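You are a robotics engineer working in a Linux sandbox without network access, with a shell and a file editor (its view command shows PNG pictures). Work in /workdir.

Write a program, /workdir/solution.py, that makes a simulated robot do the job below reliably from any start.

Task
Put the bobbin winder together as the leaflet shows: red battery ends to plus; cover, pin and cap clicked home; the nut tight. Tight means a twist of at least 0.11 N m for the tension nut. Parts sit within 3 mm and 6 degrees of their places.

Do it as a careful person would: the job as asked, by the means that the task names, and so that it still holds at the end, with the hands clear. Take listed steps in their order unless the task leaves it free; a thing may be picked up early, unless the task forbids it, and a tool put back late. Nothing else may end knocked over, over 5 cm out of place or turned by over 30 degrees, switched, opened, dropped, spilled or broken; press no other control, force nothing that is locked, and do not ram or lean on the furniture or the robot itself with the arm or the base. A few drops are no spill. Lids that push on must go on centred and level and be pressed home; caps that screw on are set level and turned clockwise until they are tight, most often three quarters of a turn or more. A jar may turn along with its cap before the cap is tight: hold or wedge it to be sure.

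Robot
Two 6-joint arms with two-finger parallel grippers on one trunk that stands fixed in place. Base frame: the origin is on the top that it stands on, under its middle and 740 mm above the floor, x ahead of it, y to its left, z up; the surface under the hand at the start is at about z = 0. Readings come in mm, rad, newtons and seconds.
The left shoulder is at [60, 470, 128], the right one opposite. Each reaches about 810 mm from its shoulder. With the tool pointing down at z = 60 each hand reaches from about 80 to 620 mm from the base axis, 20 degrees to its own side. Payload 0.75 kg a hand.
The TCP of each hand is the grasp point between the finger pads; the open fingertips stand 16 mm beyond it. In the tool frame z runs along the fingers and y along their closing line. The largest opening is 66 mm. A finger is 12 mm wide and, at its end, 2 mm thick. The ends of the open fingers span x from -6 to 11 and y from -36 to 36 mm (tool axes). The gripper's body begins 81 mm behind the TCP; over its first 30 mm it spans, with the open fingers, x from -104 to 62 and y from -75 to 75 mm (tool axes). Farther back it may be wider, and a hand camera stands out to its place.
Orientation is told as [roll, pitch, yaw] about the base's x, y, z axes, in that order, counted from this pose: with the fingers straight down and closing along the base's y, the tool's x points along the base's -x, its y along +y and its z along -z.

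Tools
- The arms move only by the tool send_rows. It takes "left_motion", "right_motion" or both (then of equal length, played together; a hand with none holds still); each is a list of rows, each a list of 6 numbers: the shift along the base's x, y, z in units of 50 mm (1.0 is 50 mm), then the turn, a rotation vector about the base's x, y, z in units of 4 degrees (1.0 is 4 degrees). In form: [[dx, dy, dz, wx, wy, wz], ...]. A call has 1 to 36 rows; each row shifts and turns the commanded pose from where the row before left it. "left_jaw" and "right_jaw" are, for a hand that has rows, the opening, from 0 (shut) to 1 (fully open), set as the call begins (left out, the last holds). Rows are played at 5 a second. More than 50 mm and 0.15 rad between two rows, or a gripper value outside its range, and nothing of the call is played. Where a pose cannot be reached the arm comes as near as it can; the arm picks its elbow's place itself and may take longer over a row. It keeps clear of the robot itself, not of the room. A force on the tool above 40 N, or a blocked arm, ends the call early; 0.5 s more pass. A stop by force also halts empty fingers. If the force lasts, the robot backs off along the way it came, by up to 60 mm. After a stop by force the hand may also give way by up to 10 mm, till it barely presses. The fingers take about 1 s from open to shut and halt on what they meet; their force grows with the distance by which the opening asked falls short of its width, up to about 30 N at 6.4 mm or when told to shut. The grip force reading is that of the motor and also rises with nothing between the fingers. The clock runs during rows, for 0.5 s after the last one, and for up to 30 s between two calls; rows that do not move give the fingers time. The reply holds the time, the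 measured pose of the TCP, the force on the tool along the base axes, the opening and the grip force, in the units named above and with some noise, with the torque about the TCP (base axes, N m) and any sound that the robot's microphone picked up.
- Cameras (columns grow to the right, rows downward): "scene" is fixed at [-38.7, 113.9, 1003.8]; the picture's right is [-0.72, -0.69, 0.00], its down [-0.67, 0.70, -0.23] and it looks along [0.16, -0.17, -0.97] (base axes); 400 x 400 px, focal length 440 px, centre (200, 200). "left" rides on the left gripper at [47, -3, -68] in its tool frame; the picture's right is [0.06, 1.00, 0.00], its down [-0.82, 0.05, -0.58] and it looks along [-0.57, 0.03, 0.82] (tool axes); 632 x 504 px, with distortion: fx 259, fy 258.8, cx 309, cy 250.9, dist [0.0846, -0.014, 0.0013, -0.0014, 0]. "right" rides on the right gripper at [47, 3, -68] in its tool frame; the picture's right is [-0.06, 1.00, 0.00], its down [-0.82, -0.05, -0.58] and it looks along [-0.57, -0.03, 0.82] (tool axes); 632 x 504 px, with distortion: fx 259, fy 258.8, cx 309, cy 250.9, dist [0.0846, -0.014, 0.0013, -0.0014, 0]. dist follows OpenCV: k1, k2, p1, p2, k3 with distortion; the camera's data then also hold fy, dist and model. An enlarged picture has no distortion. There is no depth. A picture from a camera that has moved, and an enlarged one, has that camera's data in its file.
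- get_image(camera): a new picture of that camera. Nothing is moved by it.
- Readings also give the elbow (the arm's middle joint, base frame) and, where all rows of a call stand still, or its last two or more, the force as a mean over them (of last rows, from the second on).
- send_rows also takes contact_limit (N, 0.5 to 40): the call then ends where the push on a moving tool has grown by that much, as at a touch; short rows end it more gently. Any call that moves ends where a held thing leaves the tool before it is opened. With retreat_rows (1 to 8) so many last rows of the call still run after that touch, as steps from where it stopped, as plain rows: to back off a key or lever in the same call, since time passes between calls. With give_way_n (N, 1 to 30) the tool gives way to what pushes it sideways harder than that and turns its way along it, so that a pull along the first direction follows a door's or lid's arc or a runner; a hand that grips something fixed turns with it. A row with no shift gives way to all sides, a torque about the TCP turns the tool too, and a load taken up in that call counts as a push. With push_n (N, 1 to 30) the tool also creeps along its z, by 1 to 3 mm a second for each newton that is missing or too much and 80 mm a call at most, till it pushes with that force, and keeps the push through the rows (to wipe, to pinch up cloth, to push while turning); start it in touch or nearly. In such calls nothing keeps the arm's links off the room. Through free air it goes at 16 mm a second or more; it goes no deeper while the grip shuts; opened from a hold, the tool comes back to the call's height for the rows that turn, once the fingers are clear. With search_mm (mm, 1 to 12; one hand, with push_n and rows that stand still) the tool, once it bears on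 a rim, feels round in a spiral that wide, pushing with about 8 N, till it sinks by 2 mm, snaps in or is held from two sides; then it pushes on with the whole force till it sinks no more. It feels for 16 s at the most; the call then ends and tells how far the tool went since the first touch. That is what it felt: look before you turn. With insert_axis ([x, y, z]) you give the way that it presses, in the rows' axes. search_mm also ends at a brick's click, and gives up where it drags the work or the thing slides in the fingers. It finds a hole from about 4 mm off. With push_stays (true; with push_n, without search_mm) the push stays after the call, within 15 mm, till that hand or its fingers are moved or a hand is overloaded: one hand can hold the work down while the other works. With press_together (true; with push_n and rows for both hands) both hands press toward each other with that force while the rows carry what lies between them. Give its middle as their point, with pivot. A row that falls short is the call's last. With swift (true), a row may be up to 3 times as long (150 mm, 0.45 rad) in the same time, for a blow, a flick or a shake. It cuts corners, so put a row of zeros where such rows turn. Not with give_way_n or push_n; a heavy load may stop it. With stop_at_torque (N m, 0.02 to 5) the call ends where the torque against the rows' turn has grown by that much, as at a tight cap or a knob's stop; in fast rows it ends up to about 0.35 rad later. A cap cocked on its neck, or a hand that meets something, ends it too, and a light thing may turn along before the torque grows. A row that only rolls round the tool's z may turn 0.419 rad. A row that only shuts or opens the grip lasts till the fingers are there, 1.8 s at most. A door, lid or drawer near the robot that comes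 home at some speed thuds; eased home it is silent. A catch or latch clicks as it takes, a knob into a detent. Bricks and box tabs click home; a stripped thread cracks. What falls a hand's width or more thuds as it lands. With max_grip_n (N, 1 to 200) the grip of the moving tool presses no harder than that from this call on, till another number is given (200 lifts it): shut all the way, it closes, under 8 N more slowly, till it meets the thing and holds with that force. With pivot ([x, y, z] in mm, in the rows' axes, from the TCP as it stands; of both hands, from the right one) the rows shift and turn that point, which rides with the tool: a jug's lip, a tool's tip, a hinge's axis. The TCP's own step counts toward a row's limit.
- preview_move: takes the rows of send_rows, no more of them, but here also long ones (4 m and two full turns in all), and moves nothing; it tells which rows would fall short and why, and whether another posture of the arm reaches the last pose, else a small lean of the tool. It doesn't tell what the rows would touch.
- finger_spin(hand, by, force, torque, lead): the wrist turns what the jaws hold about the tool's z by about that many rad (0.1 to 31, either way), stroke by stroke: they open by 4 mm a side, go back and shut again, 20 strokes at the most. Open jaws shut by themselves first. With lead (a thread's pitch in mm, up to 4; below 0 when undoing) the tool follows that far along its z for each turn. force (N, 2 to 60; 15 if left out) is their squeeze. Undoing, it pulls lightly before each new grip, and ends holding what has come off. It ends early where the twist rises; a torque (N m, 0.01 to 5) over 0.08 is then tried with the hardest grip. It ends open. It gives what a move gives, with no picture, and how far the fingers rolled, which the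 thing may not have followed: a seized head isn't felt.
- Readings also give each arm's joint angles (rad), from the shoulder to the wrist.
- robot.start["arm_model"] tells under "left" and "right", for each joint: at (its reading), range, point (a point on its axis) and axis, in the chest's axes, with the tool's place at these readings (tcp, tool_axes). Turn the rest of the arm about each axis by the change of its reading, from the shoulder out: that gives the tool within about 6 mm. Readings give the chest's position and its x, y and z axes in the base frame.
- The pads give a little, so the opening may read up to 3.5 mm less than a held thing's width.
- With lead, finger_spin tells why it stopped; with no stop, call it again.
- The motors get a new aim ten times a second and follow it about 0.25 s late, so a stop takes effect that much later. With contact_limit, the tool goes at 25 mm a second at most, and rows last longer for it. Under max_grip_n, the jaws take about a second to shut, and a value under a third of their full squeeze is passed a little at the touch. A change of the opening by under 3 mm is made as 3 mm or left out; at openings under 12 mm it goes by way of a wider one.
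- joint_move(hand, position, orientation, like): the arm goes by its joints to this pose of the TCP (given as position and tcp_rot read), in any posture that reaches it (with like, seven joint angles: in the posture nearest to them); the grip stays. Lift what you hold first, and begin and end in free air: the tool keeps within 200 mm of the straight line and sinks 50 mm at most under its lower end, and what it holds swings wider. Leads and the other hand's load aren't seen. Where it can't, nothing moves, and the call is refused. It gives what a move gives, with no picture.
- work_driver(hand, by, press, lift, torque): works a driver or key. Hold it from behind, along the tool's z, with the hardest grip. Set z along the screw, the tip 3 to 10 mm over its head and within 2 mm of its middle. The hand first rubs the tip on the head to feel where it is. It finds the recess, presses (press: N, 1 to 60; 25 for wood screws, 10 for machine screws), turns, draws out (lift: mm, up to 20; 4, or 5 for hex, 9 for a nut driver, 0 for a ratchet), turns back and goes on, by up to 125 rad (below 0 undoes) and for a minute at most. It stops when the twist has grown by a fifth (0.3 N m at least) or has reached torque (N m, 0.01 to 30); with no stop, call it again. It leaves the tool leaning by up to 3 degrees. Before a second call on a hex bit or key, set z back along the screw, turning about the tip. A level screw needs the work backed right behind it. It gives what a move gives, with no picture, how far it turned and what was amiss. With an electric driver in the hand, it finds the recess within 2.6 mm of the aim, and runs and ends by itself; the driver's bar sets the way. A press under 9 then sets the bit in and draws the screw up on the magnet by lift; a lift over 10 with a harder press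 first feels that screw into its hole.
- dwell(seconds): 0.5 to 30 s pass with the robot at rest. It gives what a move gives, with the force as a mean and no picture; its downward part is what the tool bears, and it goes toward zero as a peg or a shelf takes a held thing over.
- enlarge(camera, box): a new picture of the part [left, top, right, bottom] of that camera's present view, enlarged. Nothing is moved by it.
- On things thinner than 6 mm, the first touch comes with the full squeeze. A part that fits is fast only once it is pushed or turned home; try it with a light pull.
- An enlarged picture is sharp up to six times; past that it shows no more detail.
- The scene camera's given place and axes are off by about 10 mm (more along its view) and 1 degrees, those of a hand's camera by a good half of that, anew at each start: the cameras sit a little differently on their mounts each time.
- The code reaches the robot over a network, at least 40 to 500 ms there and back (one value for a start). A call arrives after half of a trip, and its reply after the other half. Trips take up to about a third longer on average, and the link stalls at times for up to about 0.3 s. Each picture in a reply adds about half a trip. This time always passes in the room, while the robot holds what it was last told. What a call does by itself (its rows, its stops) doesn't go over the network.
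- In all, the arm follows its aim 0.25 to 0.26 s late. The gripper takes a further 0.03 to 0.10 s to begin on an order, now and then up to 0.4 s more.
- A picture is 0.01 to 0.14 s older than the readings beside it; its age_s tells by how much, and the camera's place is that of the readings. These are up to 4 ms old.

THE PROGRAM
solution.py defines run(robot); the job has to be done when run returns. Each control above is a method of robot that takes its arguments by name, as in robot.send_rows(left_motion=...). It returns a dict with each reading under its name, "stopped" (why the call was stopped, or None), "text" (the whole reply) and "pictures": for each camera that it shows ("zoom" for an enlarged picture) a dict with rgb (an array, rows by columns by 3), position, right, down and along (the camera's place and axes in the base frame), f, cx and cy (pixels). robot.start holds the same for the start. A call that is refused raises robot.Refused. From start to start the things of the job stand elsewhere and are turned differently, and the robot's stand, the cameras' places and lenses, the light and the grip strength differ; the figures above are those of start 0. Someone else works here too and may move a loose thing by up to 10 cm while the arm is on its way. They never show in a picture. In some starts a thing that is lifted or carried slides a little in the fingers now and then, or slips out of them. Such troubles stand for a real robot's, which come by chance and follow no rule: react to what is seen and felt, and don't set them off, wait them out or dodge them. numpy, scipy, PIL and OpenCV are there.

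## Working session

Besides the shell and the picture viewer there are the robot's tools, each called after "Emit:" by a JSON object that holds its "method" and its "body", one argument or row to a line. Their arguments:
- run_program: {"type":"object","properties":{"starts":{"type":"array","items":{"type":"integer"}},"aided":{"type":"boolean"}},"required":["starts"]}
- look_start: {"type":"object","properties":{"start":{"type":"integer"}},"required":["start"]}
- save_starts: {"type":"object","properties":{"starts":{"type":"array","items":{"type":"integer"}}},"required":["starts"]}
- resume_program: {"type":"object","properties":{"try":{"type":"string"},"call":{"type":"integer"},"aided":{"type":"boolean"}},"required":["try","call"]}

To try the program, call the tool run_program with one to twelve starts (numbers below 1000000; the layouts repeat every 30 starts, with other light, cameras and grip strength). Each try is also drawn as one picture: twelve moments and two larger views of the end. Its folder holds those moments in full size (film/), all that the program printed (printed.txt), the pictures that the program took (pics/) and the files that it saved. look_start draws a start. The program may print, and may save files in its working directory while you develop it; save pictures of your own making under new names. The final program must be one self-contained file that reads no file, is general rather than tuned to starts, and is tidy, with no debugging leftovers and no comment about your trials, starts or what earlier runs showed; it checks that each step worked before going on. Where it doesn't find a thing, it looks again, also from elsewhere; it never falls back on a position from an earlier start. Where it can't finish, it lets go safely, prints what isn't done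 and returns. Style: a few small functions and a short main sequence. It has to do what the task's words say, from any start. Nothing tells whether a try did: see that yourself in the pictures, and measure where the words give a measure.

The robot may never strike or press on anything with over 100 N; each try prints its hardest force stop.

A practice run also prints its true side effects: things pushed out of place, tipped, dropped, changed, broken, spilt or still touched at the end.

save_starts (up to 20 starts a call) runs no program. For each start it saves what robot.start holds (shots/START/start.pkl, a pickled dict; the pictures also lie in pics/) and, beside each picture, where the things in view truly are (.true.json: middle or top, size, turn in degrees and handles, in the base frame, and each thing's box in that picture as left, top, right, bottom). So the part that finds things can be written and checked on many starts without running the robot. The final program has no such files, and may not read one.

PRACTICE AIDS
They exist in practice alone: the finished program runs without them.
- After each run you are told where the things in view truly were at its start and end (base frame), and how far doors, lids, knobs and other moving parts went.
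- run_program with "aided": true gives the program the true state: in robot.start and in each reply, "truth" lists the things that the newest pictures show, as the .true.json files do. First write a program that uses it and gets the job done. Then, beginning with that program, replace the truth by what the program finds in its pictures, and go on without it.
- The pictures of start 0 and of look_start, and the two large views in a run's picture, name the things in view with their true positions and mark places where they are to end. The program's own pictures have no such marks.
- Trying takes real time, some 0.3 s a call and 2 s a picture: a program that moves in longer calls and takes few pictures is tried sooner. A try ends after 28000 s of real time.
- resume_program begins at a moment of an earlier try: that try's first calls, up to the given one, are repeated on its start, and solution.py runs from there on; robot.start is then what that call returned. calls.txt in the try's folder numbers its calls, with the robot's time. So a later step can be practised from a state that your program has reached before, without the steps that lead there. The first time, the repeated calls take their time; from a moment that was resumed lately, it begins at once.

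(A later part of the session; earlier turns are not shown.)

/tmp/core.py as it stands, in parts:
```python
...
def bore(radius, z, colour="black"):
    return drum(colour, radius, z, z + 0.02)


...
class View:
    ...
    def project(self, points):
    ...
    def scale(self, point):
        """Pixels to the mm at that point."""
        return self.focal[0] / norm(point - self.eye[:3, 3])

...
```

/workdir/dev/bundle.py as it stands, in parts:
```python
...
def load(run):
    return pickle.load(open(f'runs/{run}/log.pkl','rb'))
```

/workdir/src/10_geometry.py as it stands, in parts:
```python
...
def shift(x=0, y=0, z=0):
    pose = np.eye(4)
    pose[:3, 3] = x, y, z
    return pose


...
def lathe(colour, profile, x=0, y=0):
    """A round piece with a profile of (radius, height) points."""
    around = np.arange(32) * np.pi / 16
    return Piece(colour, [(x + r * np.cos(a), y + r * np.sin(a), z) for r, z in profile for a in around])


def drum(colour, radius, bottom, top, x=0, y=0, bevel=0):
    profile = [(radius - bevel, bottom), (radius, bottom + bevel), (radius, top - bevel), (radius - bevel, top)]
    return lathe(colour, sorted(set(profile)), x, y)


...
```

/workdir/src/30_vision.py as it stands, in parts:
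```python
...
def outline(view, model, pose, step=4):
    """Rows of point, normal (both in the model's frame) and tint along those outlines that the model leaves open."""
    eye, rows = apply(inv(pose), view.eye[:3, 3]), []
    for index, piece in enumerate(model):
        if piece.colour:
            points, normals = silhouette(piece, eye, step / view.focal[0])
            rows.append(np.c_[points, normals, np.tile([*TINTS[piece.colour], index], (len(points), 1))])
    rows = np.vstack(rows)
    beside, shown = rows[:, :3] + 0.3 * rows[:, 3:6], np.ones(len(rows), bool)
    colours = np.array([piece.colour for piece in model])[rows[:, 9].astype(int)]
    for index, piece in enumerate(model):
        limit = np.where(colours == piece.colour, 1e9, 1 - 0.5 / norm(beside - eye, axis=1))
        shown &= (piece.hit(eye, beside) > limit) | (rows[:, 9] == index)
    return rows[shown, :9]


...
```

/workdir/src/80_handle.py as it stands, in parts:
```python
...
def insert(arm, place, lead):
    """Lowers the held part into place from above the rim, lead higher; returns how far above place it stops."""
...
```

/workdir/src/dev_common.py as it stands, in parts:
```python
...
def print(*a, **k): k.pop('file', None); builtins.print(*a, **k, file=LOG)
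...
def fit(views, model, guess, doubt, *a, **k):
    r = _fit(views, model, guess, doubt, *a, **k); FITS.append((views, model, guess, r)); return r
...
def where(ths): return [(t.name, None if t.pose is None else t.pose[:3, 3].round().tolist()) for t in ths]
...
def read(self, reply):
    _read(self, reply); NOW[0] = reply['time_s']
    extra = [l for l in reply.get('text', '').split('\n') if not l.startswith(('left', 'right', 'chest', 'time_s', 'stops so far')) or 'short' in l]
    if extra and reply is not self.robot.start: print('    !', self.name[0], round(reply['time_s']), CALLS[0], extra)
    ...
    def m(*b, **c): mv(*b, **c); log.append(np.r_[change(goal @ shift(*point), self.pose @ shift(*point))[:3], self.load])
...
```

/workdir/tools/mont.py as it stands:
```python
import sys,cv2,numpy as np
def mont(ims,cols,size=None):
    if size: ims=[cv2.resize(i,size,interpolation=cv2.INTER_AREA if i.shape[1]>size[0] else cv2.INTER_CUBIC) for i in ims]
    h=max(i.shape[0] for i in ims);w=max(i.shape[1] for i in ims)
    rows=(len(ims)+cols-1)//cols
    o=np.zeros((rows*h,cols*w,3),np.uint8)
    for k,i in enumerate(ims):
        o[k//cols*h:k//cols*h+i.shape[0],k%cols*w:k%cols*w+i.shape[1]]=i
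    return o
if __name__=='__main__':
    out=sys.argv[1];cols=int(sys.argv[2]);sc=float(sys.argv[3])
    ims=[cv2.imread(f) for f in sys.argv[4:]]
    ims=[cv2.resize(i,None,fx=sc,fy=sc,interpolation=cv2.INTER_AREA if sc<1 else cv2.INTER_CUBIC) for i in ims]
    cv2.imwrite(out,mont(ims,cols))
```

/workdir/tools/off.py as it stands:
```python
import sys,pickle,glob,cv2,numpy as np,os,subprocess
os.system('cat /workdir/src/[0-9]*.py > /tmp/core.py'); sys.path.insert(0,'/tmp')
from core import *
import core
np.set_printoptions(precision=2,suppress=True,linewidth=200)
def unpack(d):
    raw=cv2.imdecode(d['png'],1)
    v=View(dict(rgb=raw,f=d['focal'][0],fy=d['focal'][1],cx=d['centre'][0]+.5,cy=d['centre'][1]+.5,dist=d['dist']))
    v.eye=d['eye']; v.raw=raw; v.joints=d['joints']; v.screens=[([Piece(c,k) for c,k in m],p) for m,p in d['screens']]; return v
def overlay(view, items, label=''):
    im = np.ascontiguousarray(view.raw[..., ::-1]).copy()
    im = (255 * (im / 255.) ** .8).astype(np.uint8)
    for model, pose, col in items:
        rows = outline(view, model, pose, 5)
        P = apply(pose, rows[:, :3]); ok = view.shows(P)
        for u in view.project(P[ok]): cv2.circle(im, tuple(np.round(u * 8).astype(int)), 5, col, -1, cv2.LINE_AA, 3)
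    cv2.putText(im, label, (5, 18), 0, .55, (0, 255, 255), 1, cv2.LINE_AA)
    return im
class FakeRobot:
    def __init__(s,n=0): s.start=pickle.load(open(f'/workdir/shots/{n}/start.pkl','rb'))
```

Emit:
{"method": "run_program", "body": {
  "starts": [17,6,5,10,7,0,9,13,14,22],
  "aided": true
}}

```text
start 17: the program ran to its end; ended at 278 s after 200 calls; force stops 0; side effects: none; picture: runs/025_start17/film.png
truly, at the start (base frame, mm): bobbin winder body middle [267.0, 165.0, 42.0], turned -125.0 degrees; battery middle [240.0, -54.0, 15.0], turned 132.0 degrees; battery middle [185.0, -54.0, 15.0], turned 132.0 degrees; spool rest middle [366.0, -107.0, 19.0], turned -89.0 degrees; piecing thread spool middle [556.0, -239.0, 28.0], turned -170.0 degrees; tension disc middle [300.0, -43.0, 18.0], turned -89.0 degrees; tension disc middle [301.0, -93.0, 18.0], turned -89.0 degrees; large bobbin middle [302.0, -243.0, 20.0], turned -89.0 degrees; battery cover middle [212.0, -194.0, 18.0], turned -89.0 degrees; spool pin middle [367.0, -242.0, 57.0], turned -89.0 degrees; spool cap middle [411.0, -331.0, 8.0], turned 53.0 degrees; tension nut middle [259.0, -149.0, 16.0], turned -168.0 degrees; grey parts tray middle [276.0, -143.0, 13.0], turned -89.0 degrees; bobbin winder leaflet middle [582.0, 24.0, 133.0], turned -91.0 degrees
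truly, at the end (base frame, mm): bobbin winder body middle [267.0, 165.0, 42.0], turned -125.0 degrees; battery middle [240.0, -54.0, 15.0], turned 132.0 degrees; battery middle [185.0, -54.0, 15.0], turned 132.0 degrees; spool rest middle [366.0, -107.0, 19.0], turned -89.0 degrees; piecing thread spool middle [556.0, -239.0, 28.0], turned -170.0 degrees; tension disc middle [300.0, -43.0, 18.0], turned -89.0 degrees; tension disc middle [301.0, -93.0, 18.0], turned -89.0 degrees; tension spring middle [242.0, -110.0, 15.0], turned -174.0 degrees; large bobbin middle [302.0, -243.0, 20.0], turned -89.0 degrees; battery cover middle [212.0, -194.0, 18.0], turned -89.0 degrees; spool pin middle [367.0, -242.0, 57.0], turned -89.0 degrees; spool cap middle [411.0, -331.0, 8.0], turned 53.0 degrees; tension nut middle [259.0, -149.0, 16.0], turned -168.0 degrees; grey parts tray middle [276.0, -143.0, 13.0], turned -89.0 degrees
['body [-1.  7.  0.]', 'leaflet [-0.  9. -0.]', 'spool [5. 6. 0.]', 'cap [ 4.  6. -0.]', 'nut LOST', 'pin [-3. 10. -0.]']
failed Setback('not found: second disc, nut')

start 6: the program ran to its end; ended at 263 s after 193 calls; force stops 0; side effects: none; picture: runs/025_start6/film.png
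truly, at the start (base frame, mm): bobbin winder body middle [227.0, 104.0, 42.0], turned -93.0 degrees; battery middle [247.0, -112.0, 15.0], turned 122.0 degrees; battery middle [192.0, -115.0, 15.0], turned 122.0 degrees; spool rest middle [374.0, -162.0, 19.0], turned -88.0 degrees; piecing thread spool middle [377.0, -16.0, 28.0], turned 121.0 degrees; tension disc middle [306.0, -100.0, 18.0], turned -88.0 degrees; tension disc middle [308.0, -150.0, 18.0], turned -88.0 degrees; tension spring middle [276.0, -239.0, 15.0], turned 2.0 degrees; large bobbin middle [314.0, -300.0, 20.0], turned -88.0 degrees; battery cover middle [209.0, -271.0, 18.0], turned -111.0 degrees; spool pin middle [379.0, -297.0, 57.0], turned -88.0 degrees; spool cap middle [464.0, -326.0, 8.0], turned -8.0 degrees; tension nut middle [312.0, -250.0, 16.0], turned -88.0 degrees; grey parts tray middle [285.0, -201.0, 13.0], turned -88.0 degrees; bobbin winder leaflet middle [544.0, -34.0, 133.0], turned -92.0 degrees
truly, at the end (base frame, mm): bobbin winder body middle [227.0, 104.0, 42.0], turned -93.0 degrees; battery middle [247.0, -112.0, 15.0], turned 122.0 degrees; battery middle [192.0, -115.0, 15.0], turned 122.0 degrees; spool rest middle [374.0, -162.0, 19.0], turned -88.0 degrees; piecing thread spool middle [377.0, -16.0, 28.0], turned 121.0 degrees; tension disc middle [306.0, -100.0, 18.0], turned -88.0 degrees; tension disc middle [308.0, -150.0, 18.0], turned -88.0 degrees; tension spring middle [276.0, -239.0, 15.0], turned 2.0 degrees; large bobbin middle [314.0, -300.0, 20.0], turned -88.0 degrees; battery cover middle [209.0, -271.0, 18.0], turned -111.0 degrees; spool pin middle [379.0, -297.0, 57.0], turned -88.0 degrees; spool cap middle [464.0, -326.0, 8.0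], turned -8.0 degrees; tension nut middle [312.0, -250.0, 16.0], turned -88.0 degrees; grey parts tray middle [285.0, -201.0, 13.0], turned -88.0 degrees; bobbin winder leaflet middle [544.0, -34.0, 133.0], turned -92.0 degrees
[]
failed Setback('not found: first disc')

start 5: the program ran to its end; ended at 235 s after 201 calls; force stops 0; side effects: none; picture: runs/025_start5/film.png
truly, at the start (base frame, mm): bobbin winder body middle [305.0, 211.0, 42.0], turned -90.0 degrees; battery middle [275.0, -47.0, 15.0], turned 144.0 degrees; battery middle [221.0, -36.0, 15.0], turned 144.0 degrees; spool rest middle [387.0, -125.0, 19.0], turned -101.0 degrees; piecing thread spool middle [373.0, -194.0, 36.0], turned -101.0 degrees; tension disc middle [336.0, -48.0, 18.0], turned -101.0 degrees; tension disc middle [326.0, -98.0, 18.0], turned -101.0 degrees; tension spring middle [257.0, -172.0, 15.0], turned 110.0 degrees; large bobbin middle [297.0, -245.0, 20.0], turned -101.0 degrees; battery cover middle [218.0, -178.0, 18.0], turned -101.0 degrees; spool pin middle [360.0, -257.0, 57.0], turned -101.0 degrees; spool cap middle [423.0, -7.0, 14.0], turned -128.0 degrees; tension nut middle [307.0, -196.0, 16.0], turned -101.0 degrees; grey parts tray middle [292.0, -142.0, 13.0], turned -101.0 degrees; bobbin winder leaflet middle [580.0, 75.0, 133.0], turned -90.0 degrees
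truly, at the end (base frame, mm): bobbin winder body middle [305.0, 211.0, 42.0], turned -90.0 degrees; battery middle [275.0, -47.0, 15.0], turned 144.0 degrees; battery middle [221.0, -36.0, 15.0], turned 144.0 degrees; spool rest middle [387.0, -125.0, 19.0], turned -101.0 degrees; piecing thread spool middle [373.0, -194.0, 36.0], turned -101.0 degrees; tension disc middle [336.0, -48.0, 18.0], turned -101.0 degrees; tension disc middle [326.0, -98.0, 18.0], turned -101.0 degrees; tension spring middle [257.0, -172.0, 15.0], turned 110.0 degrees; large bobbin middle [297.0, -245.0, 20.0], turned -101.0 degrees; battery cover middle [218.0, -178.0, 18.0], turned -101.0 degrees; spool pin middle [360.0, -257.0, 57.0], turned -101.0 degrees; spool cap middle [423.0, -7.0, 14.0], turned -128.0 degrees; tension nut middle [307.0, -196.0, 16.0], turned -101.0 degrees; grey parts tray middle [292.0, -142.0, 13.0], turned -101.0 degrees; bobbin winder leaflet middle [580.0, 75.0, 133.0], turned -90.0 degrees
['body [10.  0.  0.]', 'tray [ 7. -1. -0.]', 'leaflet [ 9. -1. -1.]', 'cover [ 8. -1. -1.]', 'spool [ 9. -2. -0.]', 'cap [11. -2. -6.]', 'spring [150. 108.   0.]', 'nut [ 7. -1. -0.]', 'rest [ 8. -1. -0.]', 'pin [ 7. -2.  0.]', 'bobbin [ 7. -1. -0.]']
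failed Setback('not found: first disc, second disc')

start 10: the program ran to its end; ended at 207 s after 188 calls; force stops 0; side effects: none; picture: runs/025_start10/film.png
truly, at the start (base frame, mm): bobbin winder body middle [253.0, 167.0, 42.0], turned 40.0 degrees; battery middle [259.0, -50.0, 15.0], turned 140.0 degrees; battery middle [204.0, -50.0, 15.0], turned 140.0 degrees; spool rest middle [384.0, -105.0, 19.0], turned -90.0 degrees; piecing thread spool middle [483.0, -273.0, 28.0], turned 76.0 degrees; tension disc middle [319.0, -40.0, 18.0], turned -90.0 degrees; tension disc middle [319.0, -90.0, 18.0], turned -90.0 degrees; tension spring middle [339.0, -152.0, 15.0], turned -113.0 degrees; large bobbin middle [319.0, -240.0, 20.0], turned -90.0 degrees; battery cover middle [229.0, -190.0, 18.0], turned -90.0 degrees; spool pin middle [384.0, -240.0, 57.0], turned -90.0 degrees; spool cap middle [445.0, -200.0, 13.0], turned 105.0 degrees; tension nut middle [319.0, -190.0, 16.0], turned -90.0 degrees; grey parts tray middle [294.0, -140.0, 13.0], turned -90.0 degrees; bobbin winder leaflet middle [581.0, 48.0, 133.0], turned -89.0 degrees
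truly, at the end (base frame, mm): bobbin winder body middle [253.0, 167.0, 42.0], turned 40.0 degrees; battery middle [259.0, -50.0, 15.0], turned 140.0 degrees; battery middle [204.0, -50.0, 15.0], turned 140.0 degrees; spool rest middle [384.0, -105.0, 19.0], turned -90.0 degrees; piecing thread spool middle [483.0, -273.0, 28.0], turned 76.0 degrees; tension disc middle [319.0, -40.0, 18.0], turned -90.0 degrees; tension disc middle [319.0, -90.0, 18.0], turned -90.0 degrees; tension spring middle [339.0, -152.0, 15.0], turned -113.0 degrees; large bobbin middle [319.0, -240.0, 20.0], turned -90.0 degrees; battery cover middle [229.0, -190.0, 18.0], turned -90.0 degrees; spool pin middle [384.0, -240.0, 57.0], turned -90.0 degrees; spool cap middle [445.0, -200.0, 13.0], turned 105.0 degrees; tension nut middle [319.0, -190.0, 16.0], turned -90.0 degrees; grey parts tray middle [294.0, -140.0, 13.0], turned -90.0 degrees; bobbin winder leaflet middle [581.0, 48.0, 133.0], turned -89.0 degrees
['tray [-6. -3. -1.]', 'leaflet [-6. -4. -0.]', 'cover [-7. -2. -1.]', 'spool [-6. -5. -0.]', 'cap [-7. -3.  2.]', 'nut [-6. -3. -0.]', 'pin [-12.  -0.  -0.]', 'bobbin [-7. -3. -0.]']
failed Setback('not found: first disc, second disc')

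start 7: the program ran to its end; ended at 206 s after 194 calls; force stops 0; side effects: none; picture: runs/025_start7/film.png
truly, at the start (base frame, mm): bobbin winder body middle [145.0, 189.0, 42.0], turned -93.0 degrees; battery middle [159.0, -50.0, 15.0], turned 130.0 degrees; battery middle [104.0, -50.0, 15.0], turned 130.0 degrees; spool rest middle [284.0, -105.0, 19.0], turned -90.0 degrees; piecing thread spool middle [371.0, -292.0, 28.0], turned -48.0 degrees; tension disc middle [219.0, -40.0, 18.0], turned -90.0 degrees; tension disc middle [219.0, -90.0, 18.0], turned -90.0 degrees; tension spring middle [170.0, -165.0, 15.0], turned -174.0 degrees; large bobbin middle [219.0, -240.0, 20.0], turned -90.0 degrees; battery cover middle [129.0, -190.0, 18.0], turned -90.0 degrees; spool pin middle [284.0, -240.0, 57.0], turned -90.0 degrees; spool cap middle [300.0, 118.0, 8.0], turned -2.0 degrees; tension nut middle [219.0, -190.0, 16.0], turned -90.0 degrees; bobbin winder leaflet middle [443.0, -25.0, 133.0], turned -91.0 degrees; grey parts tray middle [194.0, -140.0, 13.0], turned -90.0 degrees
truly, at the end (base frame, mm): bobbin winder body middle [145.0, 189.0, 42.0], turned -93.0 degrees; battery middle [159.0, -50.0, 15.0], turned 130.0 degrees; battery middle [104.0, -50.0, 15.0], turned 130.0 degrees; spool rest middle [284.0, -105.0, 19.0], turned -90.0 degrees; piecing thread spool middle [371.0, -292.0, 28.0], turned -48.0 degrees; tension disc middle [219.0, -40.0, 18.0], turned -90.0 degrees; tension disc middle [219.0, -90.0, 18.0], turned -90.0 degrees; tension spring middle [170.0, -165.0, 15.0], turned -174.0 degrees; large bobbin middle [219.0, -240.0, 20.0], turned -90.0 degrees; battery cover middle [129.0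, -190.0, 18.0], turned -90.0 degrees; spool pin middle [284.0, -240.0, 57.0], turned -90.0 degrees; spool cap middle [300.0, 118.0, 8.0], turned -2.0 degrees; tension nut middle [219.0, -190.0, 16.0], turned -90.0 degrees; grey parts tray middle [194.0, -140.0, 13.0], turned -90.0 degrees; bobbin winder leaflet middle [443.0, -25.0, 133.0], turned -91.0 degrees
['cap [-6. -1.  7.]', 'pin [-6. -0.  0.]']
failed Setback('not found: first disc, second disc')

start 0: the program ran to its end; ended at 309 s after 194 calls; force stops 0; side effects: none; picture: runs/025_start0/film.png
truly, at the start (base frame, mm): bobbin winder body middle [186.0, 194.0, 42.0], turned 137.0 degrees; battery middle [159.0, -50.0, 15.0], turned 116.0 degrees; battery middle [104.0, -50.0, 15.0], turned 116.0 degrees; spool rest middle [284.0, -105.0, 19.0], turned -90.0 degrees; piecing thread spool middle [358.0, -262.0, 28.0], turned 8.0 degrees; tension disc middle [219.0, -40.0, 18.0], turned -90.0 degrees; tension disc middle [219.0, -90.0, 18.0], turned -90.0 degrees; large bobbin middle [219.0, -240.0, 20.0], turned -90.0 degrees; battery cover middle [129.0, -190.0, 18.0], turned -90.0 degrees; spool pin middle [284.0, -240.0, 57.0], turned -90.0 degrees; spool cap middle [112.0, -300.0, 13.0], turned -151.0 degrees; tension nut middle [219.0, -190.0, 16.0], turned -90.0 degrees; bobbin winder leaflet middle [451.0, 4.0, 133.0], turned -92.0 degrees; grey parts tray middle [194.0, -140.0, 13.0], turned -90.0 degrees
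truly, at the end (base frame, mm): bobbin winder body middle [186.0, 194.0, 42.0], turned 137.0 degrees; battery middle [159.0, -50.0, 15.0], turned 116.0 degrees; battery middle [104.0, -50.0, 15.0], turned 116.0 degrees; spool rest middle [284.0, -105.0, 19.0], turned -90.0 degrees; piecing thread spool middle [358.0, -262.0, 28.0], turned 8.0 degrees; tension disc middle [219.0, -40.0, 18.0], turned -90.0 degrees; tension disc middle [219.0, -90.0, 18.0], turned -90.0 degrees; tension spring middle [169.0, -177.0, 15.0], turned 57.0 degrees; large bobbin middle [219.0, -240.0, 20.0], turned -90.0 degrees; battery cover middle [129.0, -190.0, 18.0], turned -90.0 degrees; spool pin middle [284.0, -240.0, 57.0], turned -90.0 degrees; spool cap middle [112.0, -300.0, 13.0], turned -151.0 degrees; tension nut middle [219.0, -190.0, 16.0], turned -90.0 degrees; grey parts tray middle [194.0, -140.0, 13.0], turned -90.0 degrees; bobbin winder leaflet middle [451.0, 4.0, 133.0], turned -92.0 degrees
[]
failed Setback('not found: first disc, second disc')

start 9: the program ran to its end; ended at 184 s after 138 calls; force stops 0; side effects: none; picture: runs/025_start9/film.png
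truly, at the start (base frame, mm): bobbin winder body middle [160.0, 220.0, 42.0], turned -109.0 degrees; battery middle [159.0, -50.0, 15.0], turned 157.0 degrees; battery middle [104.0, -50.0, 15.0], turned 157.0 degrees; spool rest middle [284.0, -105.0, 19.0], turned -90.0 degrees; piecing thread spool middle [344.0, -103.0, 28.0], turned -13.0 degrees; tension disc middle [219.0, -40.0, 18.0], turned -90.0 degrees; tension disc middle [219.0, -90.0, 18.0], turned -90.0 degrees; large bobbin middle [219.0, -240.0, 20.0], turned -90.0 degrees; battery cover middle [129.0, -190.0, 18.0], turned -90.0 degrees; spool pin middle [284.0, -240.0, 57.0], turned -90.0 degrees; spool cap middle [313.0, 10.0, 15.0], turned -158.0 degrees; tension nut middle [208.0, -193.0, 16.0], turned -34.0 degrees; bobbin winder leaflet middle [479.0, 20.0, 133.0], turned -90.0 degrees; grey parts tray middle [194.0, -140.0, 13.0], turned -90.0 degrees
truly, at the end (base frame, mm): bobbin winder body middle [160.0, 220.0, 42.0], turned -109.0 degrees; battery middle [159.0, -50.0, 15.0], turned 157.0 degrees; battery middle [104.0, -50.0, 15.0], turned 157.0 degrees; spool rest middle [284.0, -105.0, 19.0], turned -90.0 degrees; piecing thread spool middle [344.0, -103.0, 28.0], turned -13.0 degrees; tension disc middle [219.0, -40.0, 18.0], turned -90.0 degrees; tension disc middle [219.0, -90.0, 18.0], turned -90.0 degrees; tension spring middle [167.0, -96.0, 15.0], turned 112.0 degrees; large bobbin middle [219.0, -240.0, 20.0], turned -90.0 degrees; battery cover middle [129.0, -190.0, 18.0], turned -90.0 degrees; spool pin middle [284.0, -240.0, 57.0], turned -90.0 degrees; spool cap middle [313.0, 10.0, 15.0], turned -158.0 degrees; tension nut middle [208.0, -193.0, 16.0], turned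 -34.0 degrees; grey parts tray middle [194.0, -140.0, 13.0], turned -90.0 degrees; bobbin winder leaflet middle [479.0, 20.0, 133.0], turned -90.0 degrees
['body [-9.  3.  0.]']

start 13: the program ran to its end; ended at 338 s after 176 calls; force stops 0; side effects: none; picture: runs/025_start13/film.png
truly, at the start (base frame, mm): bobbin winder body middle [184.0, 179.0, 42.0], turned -179.0 degrees; battery middle [214.0, -59.0, 15.0], turned 140.0 degrees; battery middle [159.0, -61.0, 15.0], turned 140.0 degrees; spool rest middle [340.0, -112.0, 19.0], turned -89.0 degrees; piecing thread spool middle [4.0, -113.0, 28.0], turned -155.0 degrees; tension disc middle [274.0, -48.0, 18.0], turned -89.0 degrees; tension disc middle [275.0, -98.0, 18.0], turned -89.0 degrees; tension spring middle [289.0, -130.0, 15.0], turned -17.0 degrees; large bobbin middle [278.0, -248.0, 20.0], turned -89.0 degrees; battery cover middle [212.0, -216.0, 18.0], turned -113.0 degrees; spool pin middle [343.0, -246.0, 57.0], turned -89.0 degrees; spool cap middle [365.0, 85.0, 8.0], turned 2.0 degrees; tension nut middle [277.0, -198.0, 16.0], turned -89.0 degrees; bobbin winder leaflet middle [517.0, 70.0, 133.0], turned -93.0 degrees; grey parts tray middle [251.0, -149.0, 13.0], turned -89.0 degrees
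truly, at the end (base frame, mm): bobbin winder body middle [184.0, 179.0, 42.0], turned -179.0 degrees; battery middle [214.0, -59.0, 15.0], turned 140.0 degrees; battery middle [159.0, -61.0, 15.0], turned 140.0 degrees; spool rest middle [340.0, -112.0, 19.0], turned -89.0 degrees; piecing thread spool middle [4.0, -113.0, 28.0], turned -155.0 degrees; tension disc middle [274.0, -48.0, 18.0], turned -89.0 degrees; tension disc middle [275.0, -98.0, 18.0], turned -89.0 degrees; tension spring middle [289.0, -130.0, 15.0], turned -17.0 degrees; large bobbin middle [278.0, -248.0, 20.0], turned -89.0 degrees; battery cover middle [212.0, -216.0, 18.0], turned -113.0 degrees; spool pin middle [343.0, -246.0, 57.0], turned -89.0 degrees; spool cap middle [365.0, 85.0, 8.0], turned 2.0 degrees; tension nut middle [277.0, -198.0, 16.0], turned -89.0 degrees; grey parts tray middle [251.0, -149.0, 13.0], turned -89.0 degrees; bobbin winder leaflet middle [517.0, 70.0, 133.0], turned -93.0 degrees
['body [ 4.  7. -0.]', 'tray [ 8.  6. -1.]', 'leaflet [ 7. 11. -1.]', 'cover [ 7.  4. -1.]', 'spool [ 7.  2. -0.]', 'cap [5. 8. 2.]', 'spring [-73.  96.   0.]', 'nut [ 9.  6. -0.]', 'rest [ 8.  8. -0.]', 'pin [9. 6. 0.]', 'bobbin [10. -6. -6.]']

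start 14: the program ran to its end; ended at 247 s after 190 calls; force stops 0; side effects: none; picture: runs/025_start14/film.png
truly, at the start (base frame, mm): bobbin winder body middle [115.0, 215.0, 42.0], turned 83.0 degrees; battery middle [159.0, -50.0, 15.0], turned 166.0 degrees; battery middle [104.0, -50.0, 15.0], turned 166.0 degrees; spool rest middle [284.0, -105.0, 19.0], turned -90.0 degrees; piecing thread spool middle [-21.0, -93.0, 28.0], turned 90.0 degrees; tension disc middle [219.0, -40.0, 18.0], turned -90.0 degrees; tension disc middle [219.0, -90.0, 18.0], turned -90.0 degrees; tension spring middle [219.0, -140.0, 15.0], turned -90.0 degrees; large bobbin middle [219.0, -240.0, 20.0], turned -90.0 degrees; battery cover middle [284.0, -367.0, 10.0], turned 167.0 degrees; spool pin middle [284.0, -240.0, 57.0], turned -90.0 degrees; spool cap middle [320.0, -184.0, 19.0], turned -158.0 degrees; tension nut middle [153.0, -171.0, 16.0], turned 19.0 degrees; bobbin winder leaflet middle [459.0, -33.0, 133.0], turned -90.0 degrees; grey parts tray middle [194.0, -140.0, 13.0], turned -90.0 degrees
truly, at the end (base frame, mm): bobbin winder body middle [115.0, 215.0, 42.0], turned 83.0 degrees; battery middle [159.0, -50.0, 15.0], turned 166.0 degrees; battery middle [104.0, -50.0, 15.0], turned 166.0 degrees; spool rest middle [284.0, -105.0, 19.0], turned -90.0 degrees; piecing thread spool middle [-21.0, -93.0, 28.0], turned 90.0 degrees; tension disc middle [219.0, -40.0, 18.0], turned -90.0 degrees; tension disc middle [219.0, -90.0, 18.0], turned -90.0 degrees; tension spring middle [219.0, -140.0, 15.0], turned -90.0 degrees; large bobbin middle [219.0, -240.0, 20.0], turned -90.0 degrees; battery cover middle [284.0, -367.0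, 10.0], turned 167.0 degrees; spool pin middle [284.0, -240.0, 57.0], turned -90.0 degrees; spool cap middle [320.0, -184.0, 19.0], turned -158.0 degrees; tension nut middle [153.0, -171.0, 16.0], turned 19.0 degrees; grey parts tray middle [194.0, -140.0, 13.0], turned -90.0 degrees; bobbin winder leaflet middle [459.0, -33.0, 133.0], turned -90.0 degrees
['body [-9. -1.  0.]', 'leaflet [-5.  4. -0.]', 'spool [-5. -5. -0.]', 'cap [-4.  1.  5.]', 'nut LOST']
failed Setback('not found: second disc, nut')

start 22: the program ran to its end; ended at 236 s after 195 calls; force stops 0; side effects: none; picture: runs/025_start22/film.png
truly, at the start (base frame, mm): bobbin winder body middle [186.0, 193.0, 42.0], turned -89.0 degrees; battery middle [209.0, -50.0, 15.0], turned -175.0 degrees; battery middle [154.0, -50.0, 15.0], turned -175.0 degrees; spool rest middle [334.0, -105.0, 19.0], turned -90.0 degrees; piecing thread spool middle [387.0, -317.0, 28.0], turned -137.0 degrees; tension disc middle [269.0, -40.0, 18.0], turned -90.0 degrees; tension disc middle [269.0, -90.0, 18.0], turned -90.0 degrees; tension spring middle [270.0, -124.0, 15.0], turned 22.0 degrees; large bobbin middle [269.0, -240.0, 20.0], turned -90.0 degrees; battery cover middle [86.0, -218.0, 10.0], turned 92.0 degrees; spool pin middle [334.0, -240.0, 57.0], turned -90.0 degrees; spool cap middle [342.0, -14.0, 21.0], turned -117.0 degrees; tension nut middle [296.0, -189.0, 16.0], turned 22.0 degrees; bobbin winder leaflet middle [512.0, 72.0, 133.0], turned -95.0 degrees; grey parts tray middle [244.0, -140.0, 13.0], turned -90.0 degrees
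truly, at the end (base frame, mm): bobbin winder body middle [186.0, 193.0, 42.0], turned -89.0 degrees; battery middle [209.0, -50.0, 15.0], turned -175.0 degrees; battery middle [154.0, -50.0, 15.0], turned -175.0 degrees; spool rest middle [334.0, -105.0, 19.0], turned -90.0 degrees; piecing thread spool middle [387.0, -317.0, 28.0], turned -137.0 degrees; tension disc middle [269.0, -40.0, 18.0], turned -90.0 degrees; tension disc middle [269.0, -90.0, 18.0], turned -90.0 degrees; tension spring middle [270.0, -124.0, 15.0], turned 22.0 degrees; large bobbin middle [269.0, -240.0, 20.0], turned -90.0 degrees; battery cover middle [86.0, -218.0, 10.0], turned 92.0 degrees; spool pin middle [334.0, -240.0, 57.0], turned -90.0 degrees; spool cap middle [342.0, -14.0, 21.0], turned -117.0 degrees; tension nut middle [296.0, -189.0, 16.0], turned 22.0 degrees; grey parts tray middle [244.0, -140.0, 13.0], turned -90.0 degrees; bobbin winder leaflet middle [512.0, 72.0, 133.0], turned -95.0 degrees
['tray [ 7. -0. -0.]', 'cover [ 7. -3. -0.]', 'spool [11. -1. -0.]', 'cap [6. 1. 2.]', 'spring [-112.  319.   28.]', 'nut [ 8. -0. -0.]', 'rest [ 8.  1. -0.]', 'pin [ 8. -0.  0.]', 'bobbin [ 8. -1. -0.]']
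failed Setback('not found: first disc, second disc')
```

```bash
cd /workdir; cut -c1-170 runs/025_start10/log.txt | grep -v '^ *!' | head -60; grep -h -E "calibrate_arms|real" runs/025_*/log.txt | cut -c1-200
```

```text
  [001] calibrate_camera r  q=0.91 at [ 5.3  1.5 -5. ] tilt 0.8 d=[ 0.3  0.5 -1.   0.3 -0.7 -0.2]
  [002] calibrate_camera l  q=0.94 at [  2.8  -3.3 -14.1] tilt 0.8 d=[-0.2 -0.3 -0.1 -0.2 -0.8  0.3]
search_large scene [('body', [256.0, 165.0, 0.0]), ('tray', [299.0, -145.0, 0.0]), ('leaflet', [582.0, 47.0, 0.0])] t=11 cpu=10 call=11
  [003] sight l body q=0.89 at [254.8 170.7   0.6] tilt 0.8 d=[ 0. -0. -0. -0.  0. -0.]
  [004] sight l body q=0.92 at [256.  166.4   0.3] tilt 0.4 d=[ 0. -0.  0.  0.  0.  0.]
  [005] sight l body q=0.92 at [253.3 167.1  -0.3] tilt 0.4 d=[-0. -0.  0. -0.  0. -0.]
  [006] sight l body q=0.90 at [254.1 167.8  -0. ] tilt 0.2 d=[ 0. -0.  0.  0.  0.  0.]
  [007] sight l body q=0.91 at [254.3 167.    0.3] tilt 0.3 d=[-0.  0. -0. -0.  0.  0.]
  [008] sight l tray q=0.82 at [ 293.5 -141.5   -0.9] tilt 0.2 d=[ 0. -0.  0. -0. -0. -0.]
  [009] sight l tray q=0.84 at [ 294.2 -139.6   -0.2] tilt 0.2 d=[-0.2  0.1  0.  -0.  -0.  -0. ]
  [010] sight r tray q=0.76 at [ 274.9 -125.2    1. ] tilt 5.7 d=[-0. -0. -0.  0. -0. -0.]
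  [011] sight r tray q=0.88 at [ 292.5 -140.5   -0. ] tilt 0.8 d=[-0.  0. -0. -0. -0.  0.]
  [012] sight r tray q=0.84 at [ 288.1 -142.9    0. ] tilt 0.5 d=[-0.  0. -0.  0. -0. -0.]
  [013] sight r tray q=0.81 at [ 290.  -142.5    0.1] tilt 0.5 d=[-0.  0. -0.  0. -0. -0.]
  [014] sight r tray q=0.78 at [ 289.3 -142.     0.4] tilt 0.4 d=[-0. -0. -0. -0. -0.  0.]
  [015] sight r tray q=0.87 at [ 288.8 -142.6    0.3] tilt 0.1 d=[-0.1 -0.   0.  -0.  -0.  -0. ]
calibrate_arms (np.True_, np.float64(1.9)) t=104 cpu=19 call=54
  [016] calibrate_scene s  q=0.82 at [ 298.3 -144.8    1.2] tilt 0.8 d=[ 0.2  0.2  1.2  0.4 -0.7 -0.5]
search_large scene [('body', [251.0, 167.0, 0.0]), ('leaflet', [575.0, 44.0, 0.0])] t=104 cpu=25 call=56
  [017] measure s first battery q=0.83 at [254.1 -51.9   8. ] tilt 0.0 d=[-0.4  0.2 -0.  -0.  -0.  -0.1]
  [018] measure s second battery q=0.87 at [198.9 -51.4   8. ] tilt 0.0 d=[-0.4 -0.  -0.  -0.  -0.  -0.2]
  [019] measure s cover q=0.98 at [ 222.4 -192.2    7.5] tilt 0.0 d=[ 0.2 -0.3 -0.5  0.   0.  -0.1]
  [020] measure s pin q=0.73 at [ 372.4 -240.     7.9] tilt 0.0 d=[-3.2 -4.9 -0.1  0.   0.   0. ]
  [021] measure s rest q=0.94 at [ 379.  -108.    15.2] tilt 0.0 d=[-0.2  0.5  0.2  0.  -0.  -0. ]
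  [022] measure s cap q=0.10 at [375.1 -41.3  15.1] tilt 0.4 d=[-1.9 -3.9  0.1  0.3 -0.3 -0. ]
  [023] measure s first disc q=0.47 at [314.2 -41.4  16. ] tilt 0.0 d=[-1.4  0.2 -0.  -0.   0.  -0. ]
  [024] measure s second disc q=0.49 at [313.2 -93.3  16. ] tilt 0.0 d=[ 0.5 -0.4 -0.  -0.   0.   0. ]
  [025] measure s spring q=0.25 at [ 309.1 -137.9    8. ] tilt 0.0 d=[-4.8 -4.1  0.  -0.  -0.   0. ]
  [026] measure s nut q=0.83 at [ 312.8 -193.     8.1] tilt 0.8 d=[ 0.3  0.1  0.1  0.2 -0.7  0. ]
  [027] measure s bobbin q=0.94 at [ 312.5 -243.3   14.1] tilt 0.0 d=[0.5 0.2 0.1 0.  0.  0. ]
  [028] measure s spring q=0.68 at [ 335.1 -155.8    8. ] tilt 0.0 d=[ 0.8 -0.4  0.   0.  -0.   0. ]
  [029] measure s spool q=0.80 at [ 477.4 -278.3   -0.1] tilt 0.0 d=[ 0.1 -0.  -0.1 -0.  -0.  -0. ]
  [030] measure s cap q=0.93 at [ 435.6 -203.3    7.6] tilt 16.1 d=[-0.3  0.8  1.2  0.7  0.1  0. ]
  [031] measure s first disc q=0.41 at [ 582.3 -500.4    0. ] tilt 0.0 d=[ 1.8 -1.5  0.  -0.  -0.  -0. ]
  [032] measure s second disc q=0.43 at [ 580.3 -499.     0. ] tilt 0.0 d=[-0.2 -0.1 -0.   0.  -0.   0. ]
  [033] measure s first disc q=0.44 at [ 537.1 -508.     0.1] tilt 0.0 d=[ 0.1 -0.4  0.   0.   0.  -0. ]
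  [034] measure s second disc q=0.50 at [ 537.2 -507.9    0.1] tilt 0.0 d=[ 0.2 -0.3  0.   0.   0.   0. ]
search_small scene [('spool', [477.0, -278.0, -0.0]), ('cap', [436.0, -203.0, 8.0]), ('first disc', None), ('second disc', None), ('spring', [335.0, -156.0, 8.0])] t=104 
  [035] measure r first disc q=0.32 at [-19.   11.4  -0.1] tilt 0.0 d=[-1.4 -2.2 -0.1  0.   0.  -0. ]
  [036] measure r second disc q=0.31 at [-18.9  11.3  -0. ] tilt 0.0 d=[-1.3 -2.2 -0.  -0.   0.  -0. ]
search_small right [('first disc', None), ('second disc', None)] t=137 cpu=46 call=114
search_small right [('first disc', None), ('second disc', None)] t=146 cpu=47 call=123
search_small right [('first disc', None), ('second disc', None)] t=158 cpu=48 call=133
search_small right [('first disc', None), ('second disc', None)] t=164 cpu=49 call=144
search_small left [('first disc', None), ('second disc', None)] t=176 cpu=52 call=163
search_small left [('first disc', None), ('second disc', None)] t=185 cpu=53 call=175
search_small left [('first disc', None), ('second disc', None)] t=193 cpu=53 call=178
search_small left [('first disc', None), ('second disc', None)] t=203 cpu=54 call=186
  real 470 cpu 54 sim 207.3 {'send_rows': (31, 139), 'joint_move': (27, 28), 'get_image': (17, 25), 'enlarge': (113, 157)}
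Traceback (most recent call last):
  File "solution.py", line 1451, in run
    try: survey(bench)
         ~~~~~~^^^^^^^
  File "solution.py", line 993, in survey
    search(bench, bench.parts)
    ~~~~~~^^^^^^^^^^^^^^^^^^^^
  File "solution.py", line 890, in search
    raise Setback("not found: " + ", ".join(thing.name for thing in lost()))
<run_path>.Setback: not found: first disc, second disc

calibrate_arms (np.True_, np.float64(2.6)) t=124 cpu=18 call=51
  real 572 cpu 57 sim 308.8 {'send_rows': (30, 152), 'joint_move': (26, 38), 'get_image': (16, 29), 'enlarge': (122, 234)}
calibrate_arms (np.True_, np.float64(1.9)) t=104 cpu=19 call=54
  real 470 cpu 54 sim 207.3 {'send_rows': (31, 139), 'joint_move': (27, 28), 'get_image': (17, 25), 'enlarge': (113, 157)}
calibrate_arms (np.True_, np.float64(1.9)) t=116 cpu=18 call=51
  real 687 cpu 147 sim 338.1 {'send_rows': (26, 127), 'joint_move': (23, 30), 'get_image': (16, 28), 'enlarge': (111, 269)}
calibrate_arms (np.True_, np.float64(3.0)) t=106 cpu=18 call=51
  real 554 cpu 78 sim 247.4 {'send_rows': (30, 142), 'joint_move': (26, 31), 'get_image': (16, 25), 'enlarge': (118, 201)}
calibrate_arms (np.True_, np.float64(1.8)) t=118 cpu=18 call=54
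  real 556 cpu 61 sim 277.4 {'send_rows': (30, 139), 'joint_move': (27, 35), 'get_image': (17, 28), 'enlarge': (126, 222)}
calibrate_arms (np.True_, np.float64(1.6)) t=102 cpu=17 call=51
  real 543 cpu 78 sim 235.9 {'send_rows': (30, 136), 'joint_move': (26, 28), 'get_image': (16, 25), 'enlarge': (123, 197)}
calibrate_arms (np.True_, np.float64(2.5)) t=109 cpu=18 call=54
  real 513 cpu 56 sim 234.9 {'send_rows': (31, 140), 'joint_move': (27, 31), 'get_image': (17, 29), 'enlarge': (126, 194)}
calibrate_arms (np.True_, np.float64(3.1)) t=108 cpu=17 call=51
  real 560 cpu 72 sim 263.0 {'send_rows': (30, 136), 'joint_move': (26, 32), 'get_image': (16, 28), 'enlarge': (121, 219)}
calibrate_arms (np.True_, np.float64(2.0)) t=103 cpu=18 call=51
  real 476 cpu 52 sim 206.3 {'send_rows': (30, 139), 'joint_move': (26, 30), 'get_image': (16, 25), 'enlarge': (122, 170)}
calibrate_arms (np.True_, np.float64(1.9)) t=108 cpu=18 call=51
  real 381 cpu 45 sim 183.6 {'send_rows': (24, 114), 'joint_move': (21, 25), 'get_image': (16, 25), 'enlarge': (77, 120)}
```

```bash
cd /workdir; python - <<'E'
import sys; sys.path.insert(0,'tools')
from off import *
from mont import mont
ims=[]
for f in sorted(glob.glob('runs/025_*/f*.pkl')):
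    d=pickle.load(open(f,'rb'))
    if d.get('thing') in('first disc','spring','nut') and d['kind']=='measure':
        v=unpack(d['views'][0]); im=v.raw[...,::-1].copy(); c=v.project(d['pose'][:3,3]+(0,0,4)).astype(int)
        w=int(22*v.scale(d['pose'][:3,3])); im=cv2.resize(cv2.getRectSubPix(im,(2*w,2*w),(float(c[0]),float(c[1]))),(130,130),interpolation=cv2.INTER_CUBIC)
        cv2.putText(im,f[14:-4]+d['arm'][0]+d['thing'][:2]+' %.2f'%d['q'],(1,10),0,.36,(0,255,255)); ims.append((d['thing'],im))
ims.sort(key=lambda x:x[0]); print(len(ims)); cv2.imwrite('view/m.png',mont([i[1] for i in ims[:84]],12))
E
```

```text
69
```

View /workdir/view/m.png

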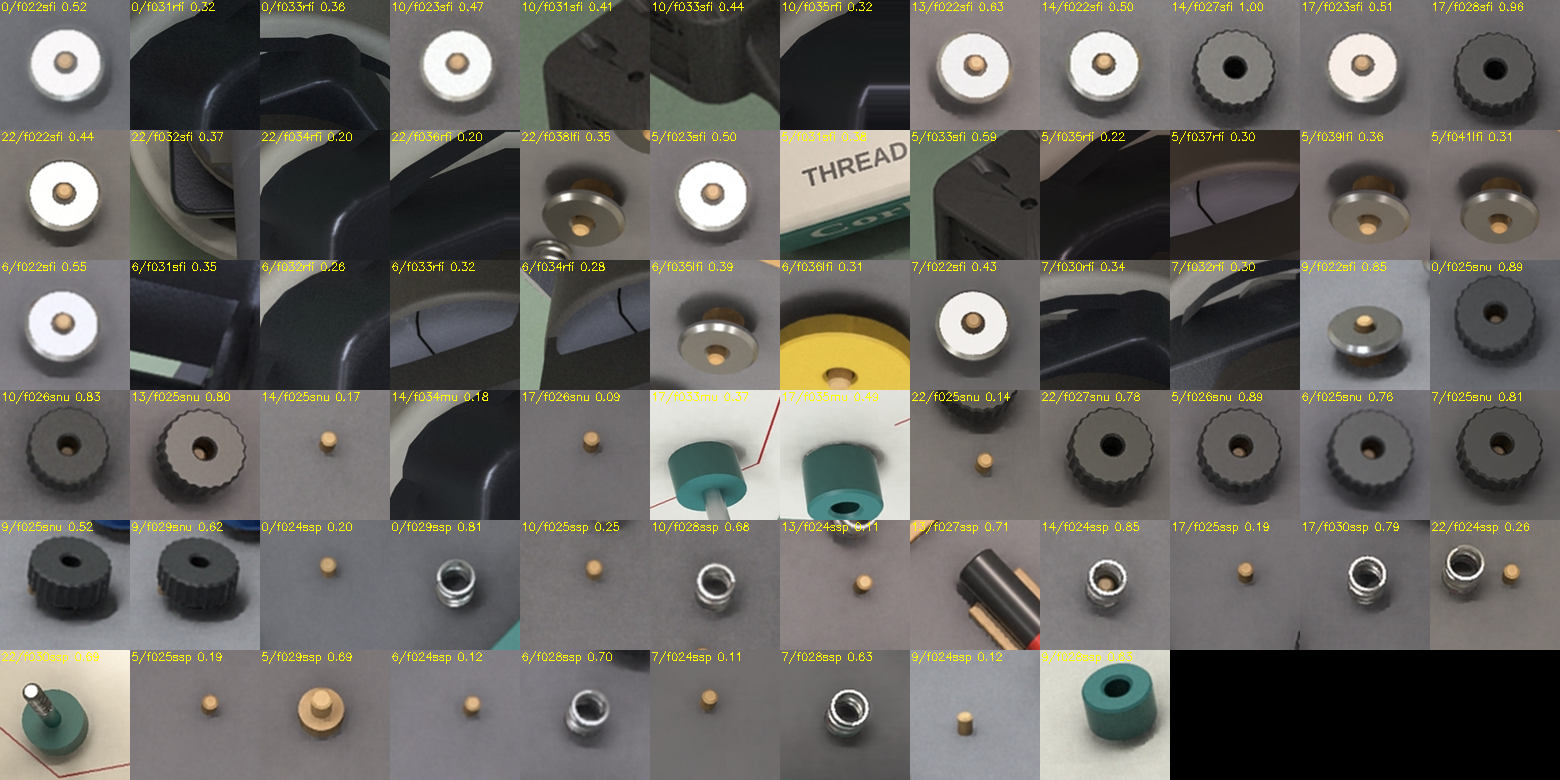

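```bash
cd /workdir; cat > /tmp/d1.py <<'E'
import sys; sys.path.insert(0,'/workdir/tools')
from off import *
from mont import mont
D=[]
for f in sorted(glob.glob('runs/02[1-5]_*/f*.pkl')):
    try: d=pickle.load(open(f,'rb'))
    except Exception: continue
    if isinstance(d,dict) and 'disc' in d.get('thing','') and d['kind']=='measure' and d['before'][0] is not None and abs(d['before'][0][2,3]-16)<.1: D.append((f,d,unpack(d['views'][0])))
print(len(D),sum(d['arm']!='scene' for _,d,_ in D))
R=[]
for r,b,top in itertools.product((12.3,12.5,12.7),(0.8,1.2,1.6),(10.9,11.3,11.7)):
    m=[lathe("metal",[(top,0),(r,b),(r,4-b),(top,4)]),bore(top,4,"metal"),bore(4,4.03,"wood")][:2]+[bore(4,4.05,'metal')]
    m=[m[0],drum('metal',top,4,4.02),drum('metal',4,4.02,4.04)]
    o=[]
    for f,d,v in D:
        g=shift(*d['pose'][:2,3],16); p,q,_=fit([v],m,g,(3,3,.8,.001,.001,.001),(6,4,3,2)); o.append((d['arm']=='scene',q,p[2,3]-16))
    o=np.array(o); h=o[o[:,0]==0]; s=o[o[:,0]==1]; R.append((h[:,1].mean(),r,b,top,h[:,2].mean(),h[:,2].std(),s[:,1].mean(),s[:,1].min()))
for x in sorted(R)[::-1][:8]: print(np.array(x))
ims=[]
for f,d,v in [x for x in D if x[1]['arm']!='scene'][:6]:
    c=v.project(d['pose'][:3,3]+(0,0,2)); w=int(17*v.scale(d['pose'][:3,3])); ims.append(cv2.resize(cv2.getRectSubPix(v.raw[...,::-1].copy(),(2*w,2*w),tuple(map(float,c))),(260,260),interpolation=cv2.INTER_CUBIC))
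cv2.imwrite('view/m.png',mont(ims,6))
E
python /tmp/d1.py
```

```text
24 4
[ 0.65 12.7   1.6  11.3  -0.7   0.35  0.49  0.36]
[ 0.65 12.7   1.6  10.9  -0.81  0.49  0.5   0.39]
[ 0.63 12.7   1.6  11.7  -0.97  0.84  0.49  0.38]
[ 0.57 12.5   1.2  11.3  -1.6   0.8   0.51  0.41]
[ 0.57 12.7   1.2  10.9  -0.6   0.71  0.48  0.35]
[ 0.56 12.7   1.2  11.7  -1.18  1.13  0.47  0.36]
[ 0.55 12.5   1.6  11.7  -1.07  0.96  0.69  0.55]
[ 0.55 12.3   0.8  11.3  -1.39  0.86  0.57  0.44]
```

View /workdir/view/m.png

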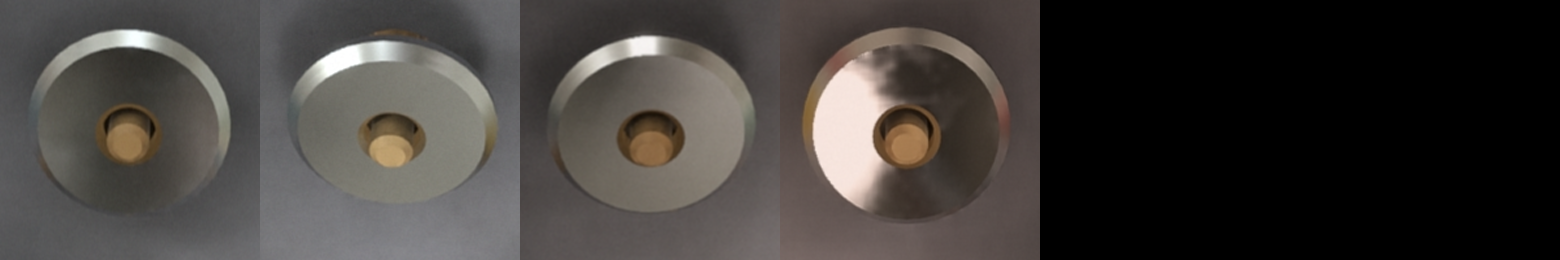

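```bash
cd /workdir; python - <<'E'
def sub(f,a,b,n=1):
    s=open(f).read(); assert a in s,(f,a); open(f,'w').write(s.replace(a,b,n))
sub('src/30_vision.py','''limit = np.where(colours == piece.colour, 1e9,''','''limit = np.where((colours == piece.colour) & (colours != "metal"), 1e9,''')
sub('/tmp/d1.py','itertools.product((12.3,12.5,12.7),(0.8,1.2,1.6),(10.9,11.3,11.7))','itertools.product((12.5,12.7),(1.2,1.5,1.9),(10.7,11,11.3))')
sub('/tmp/d1.py',"drum('metal',4,4.02,4.04)]","drum('metal',HOLE,4.02,4.04)]")
sub('/tmp/d1.py',"D=[]","D=[]; HOLE=float(sys.argv[1])")
E
python /tmp/d1.py 4.1 | head -5;  python /tmp/d1.py 4.35 | head -5
```

```text
24 4
[ 0.68 12.7   1.9  11.3  -0.38  0.37  0.77  0.71]
[ 0.6  12.7   1.5  11.3  -0.53  0.52  0.79  0.73]
[ 0.58 12.5   1.5  11.3  -0.18  0.34  0.77  0.71]
[ 0.56 12.5   1.2  11.3  -0.43  0.49  0.77  0.71]
24 4
[ 0.62 12.7   1.9  11.3  -0.25  0.23  0.76  0.68]
[ 0.56 12.7   1.5  11.3  -0.57  0.5   0.78  0.68]
[ 0.55 12.5   1.9  11.3   0.13  0.63  0.79  0.74]
[ 0.54 12.5   1.5  11.3  -0.26  0.42  0.76  0.66]
```

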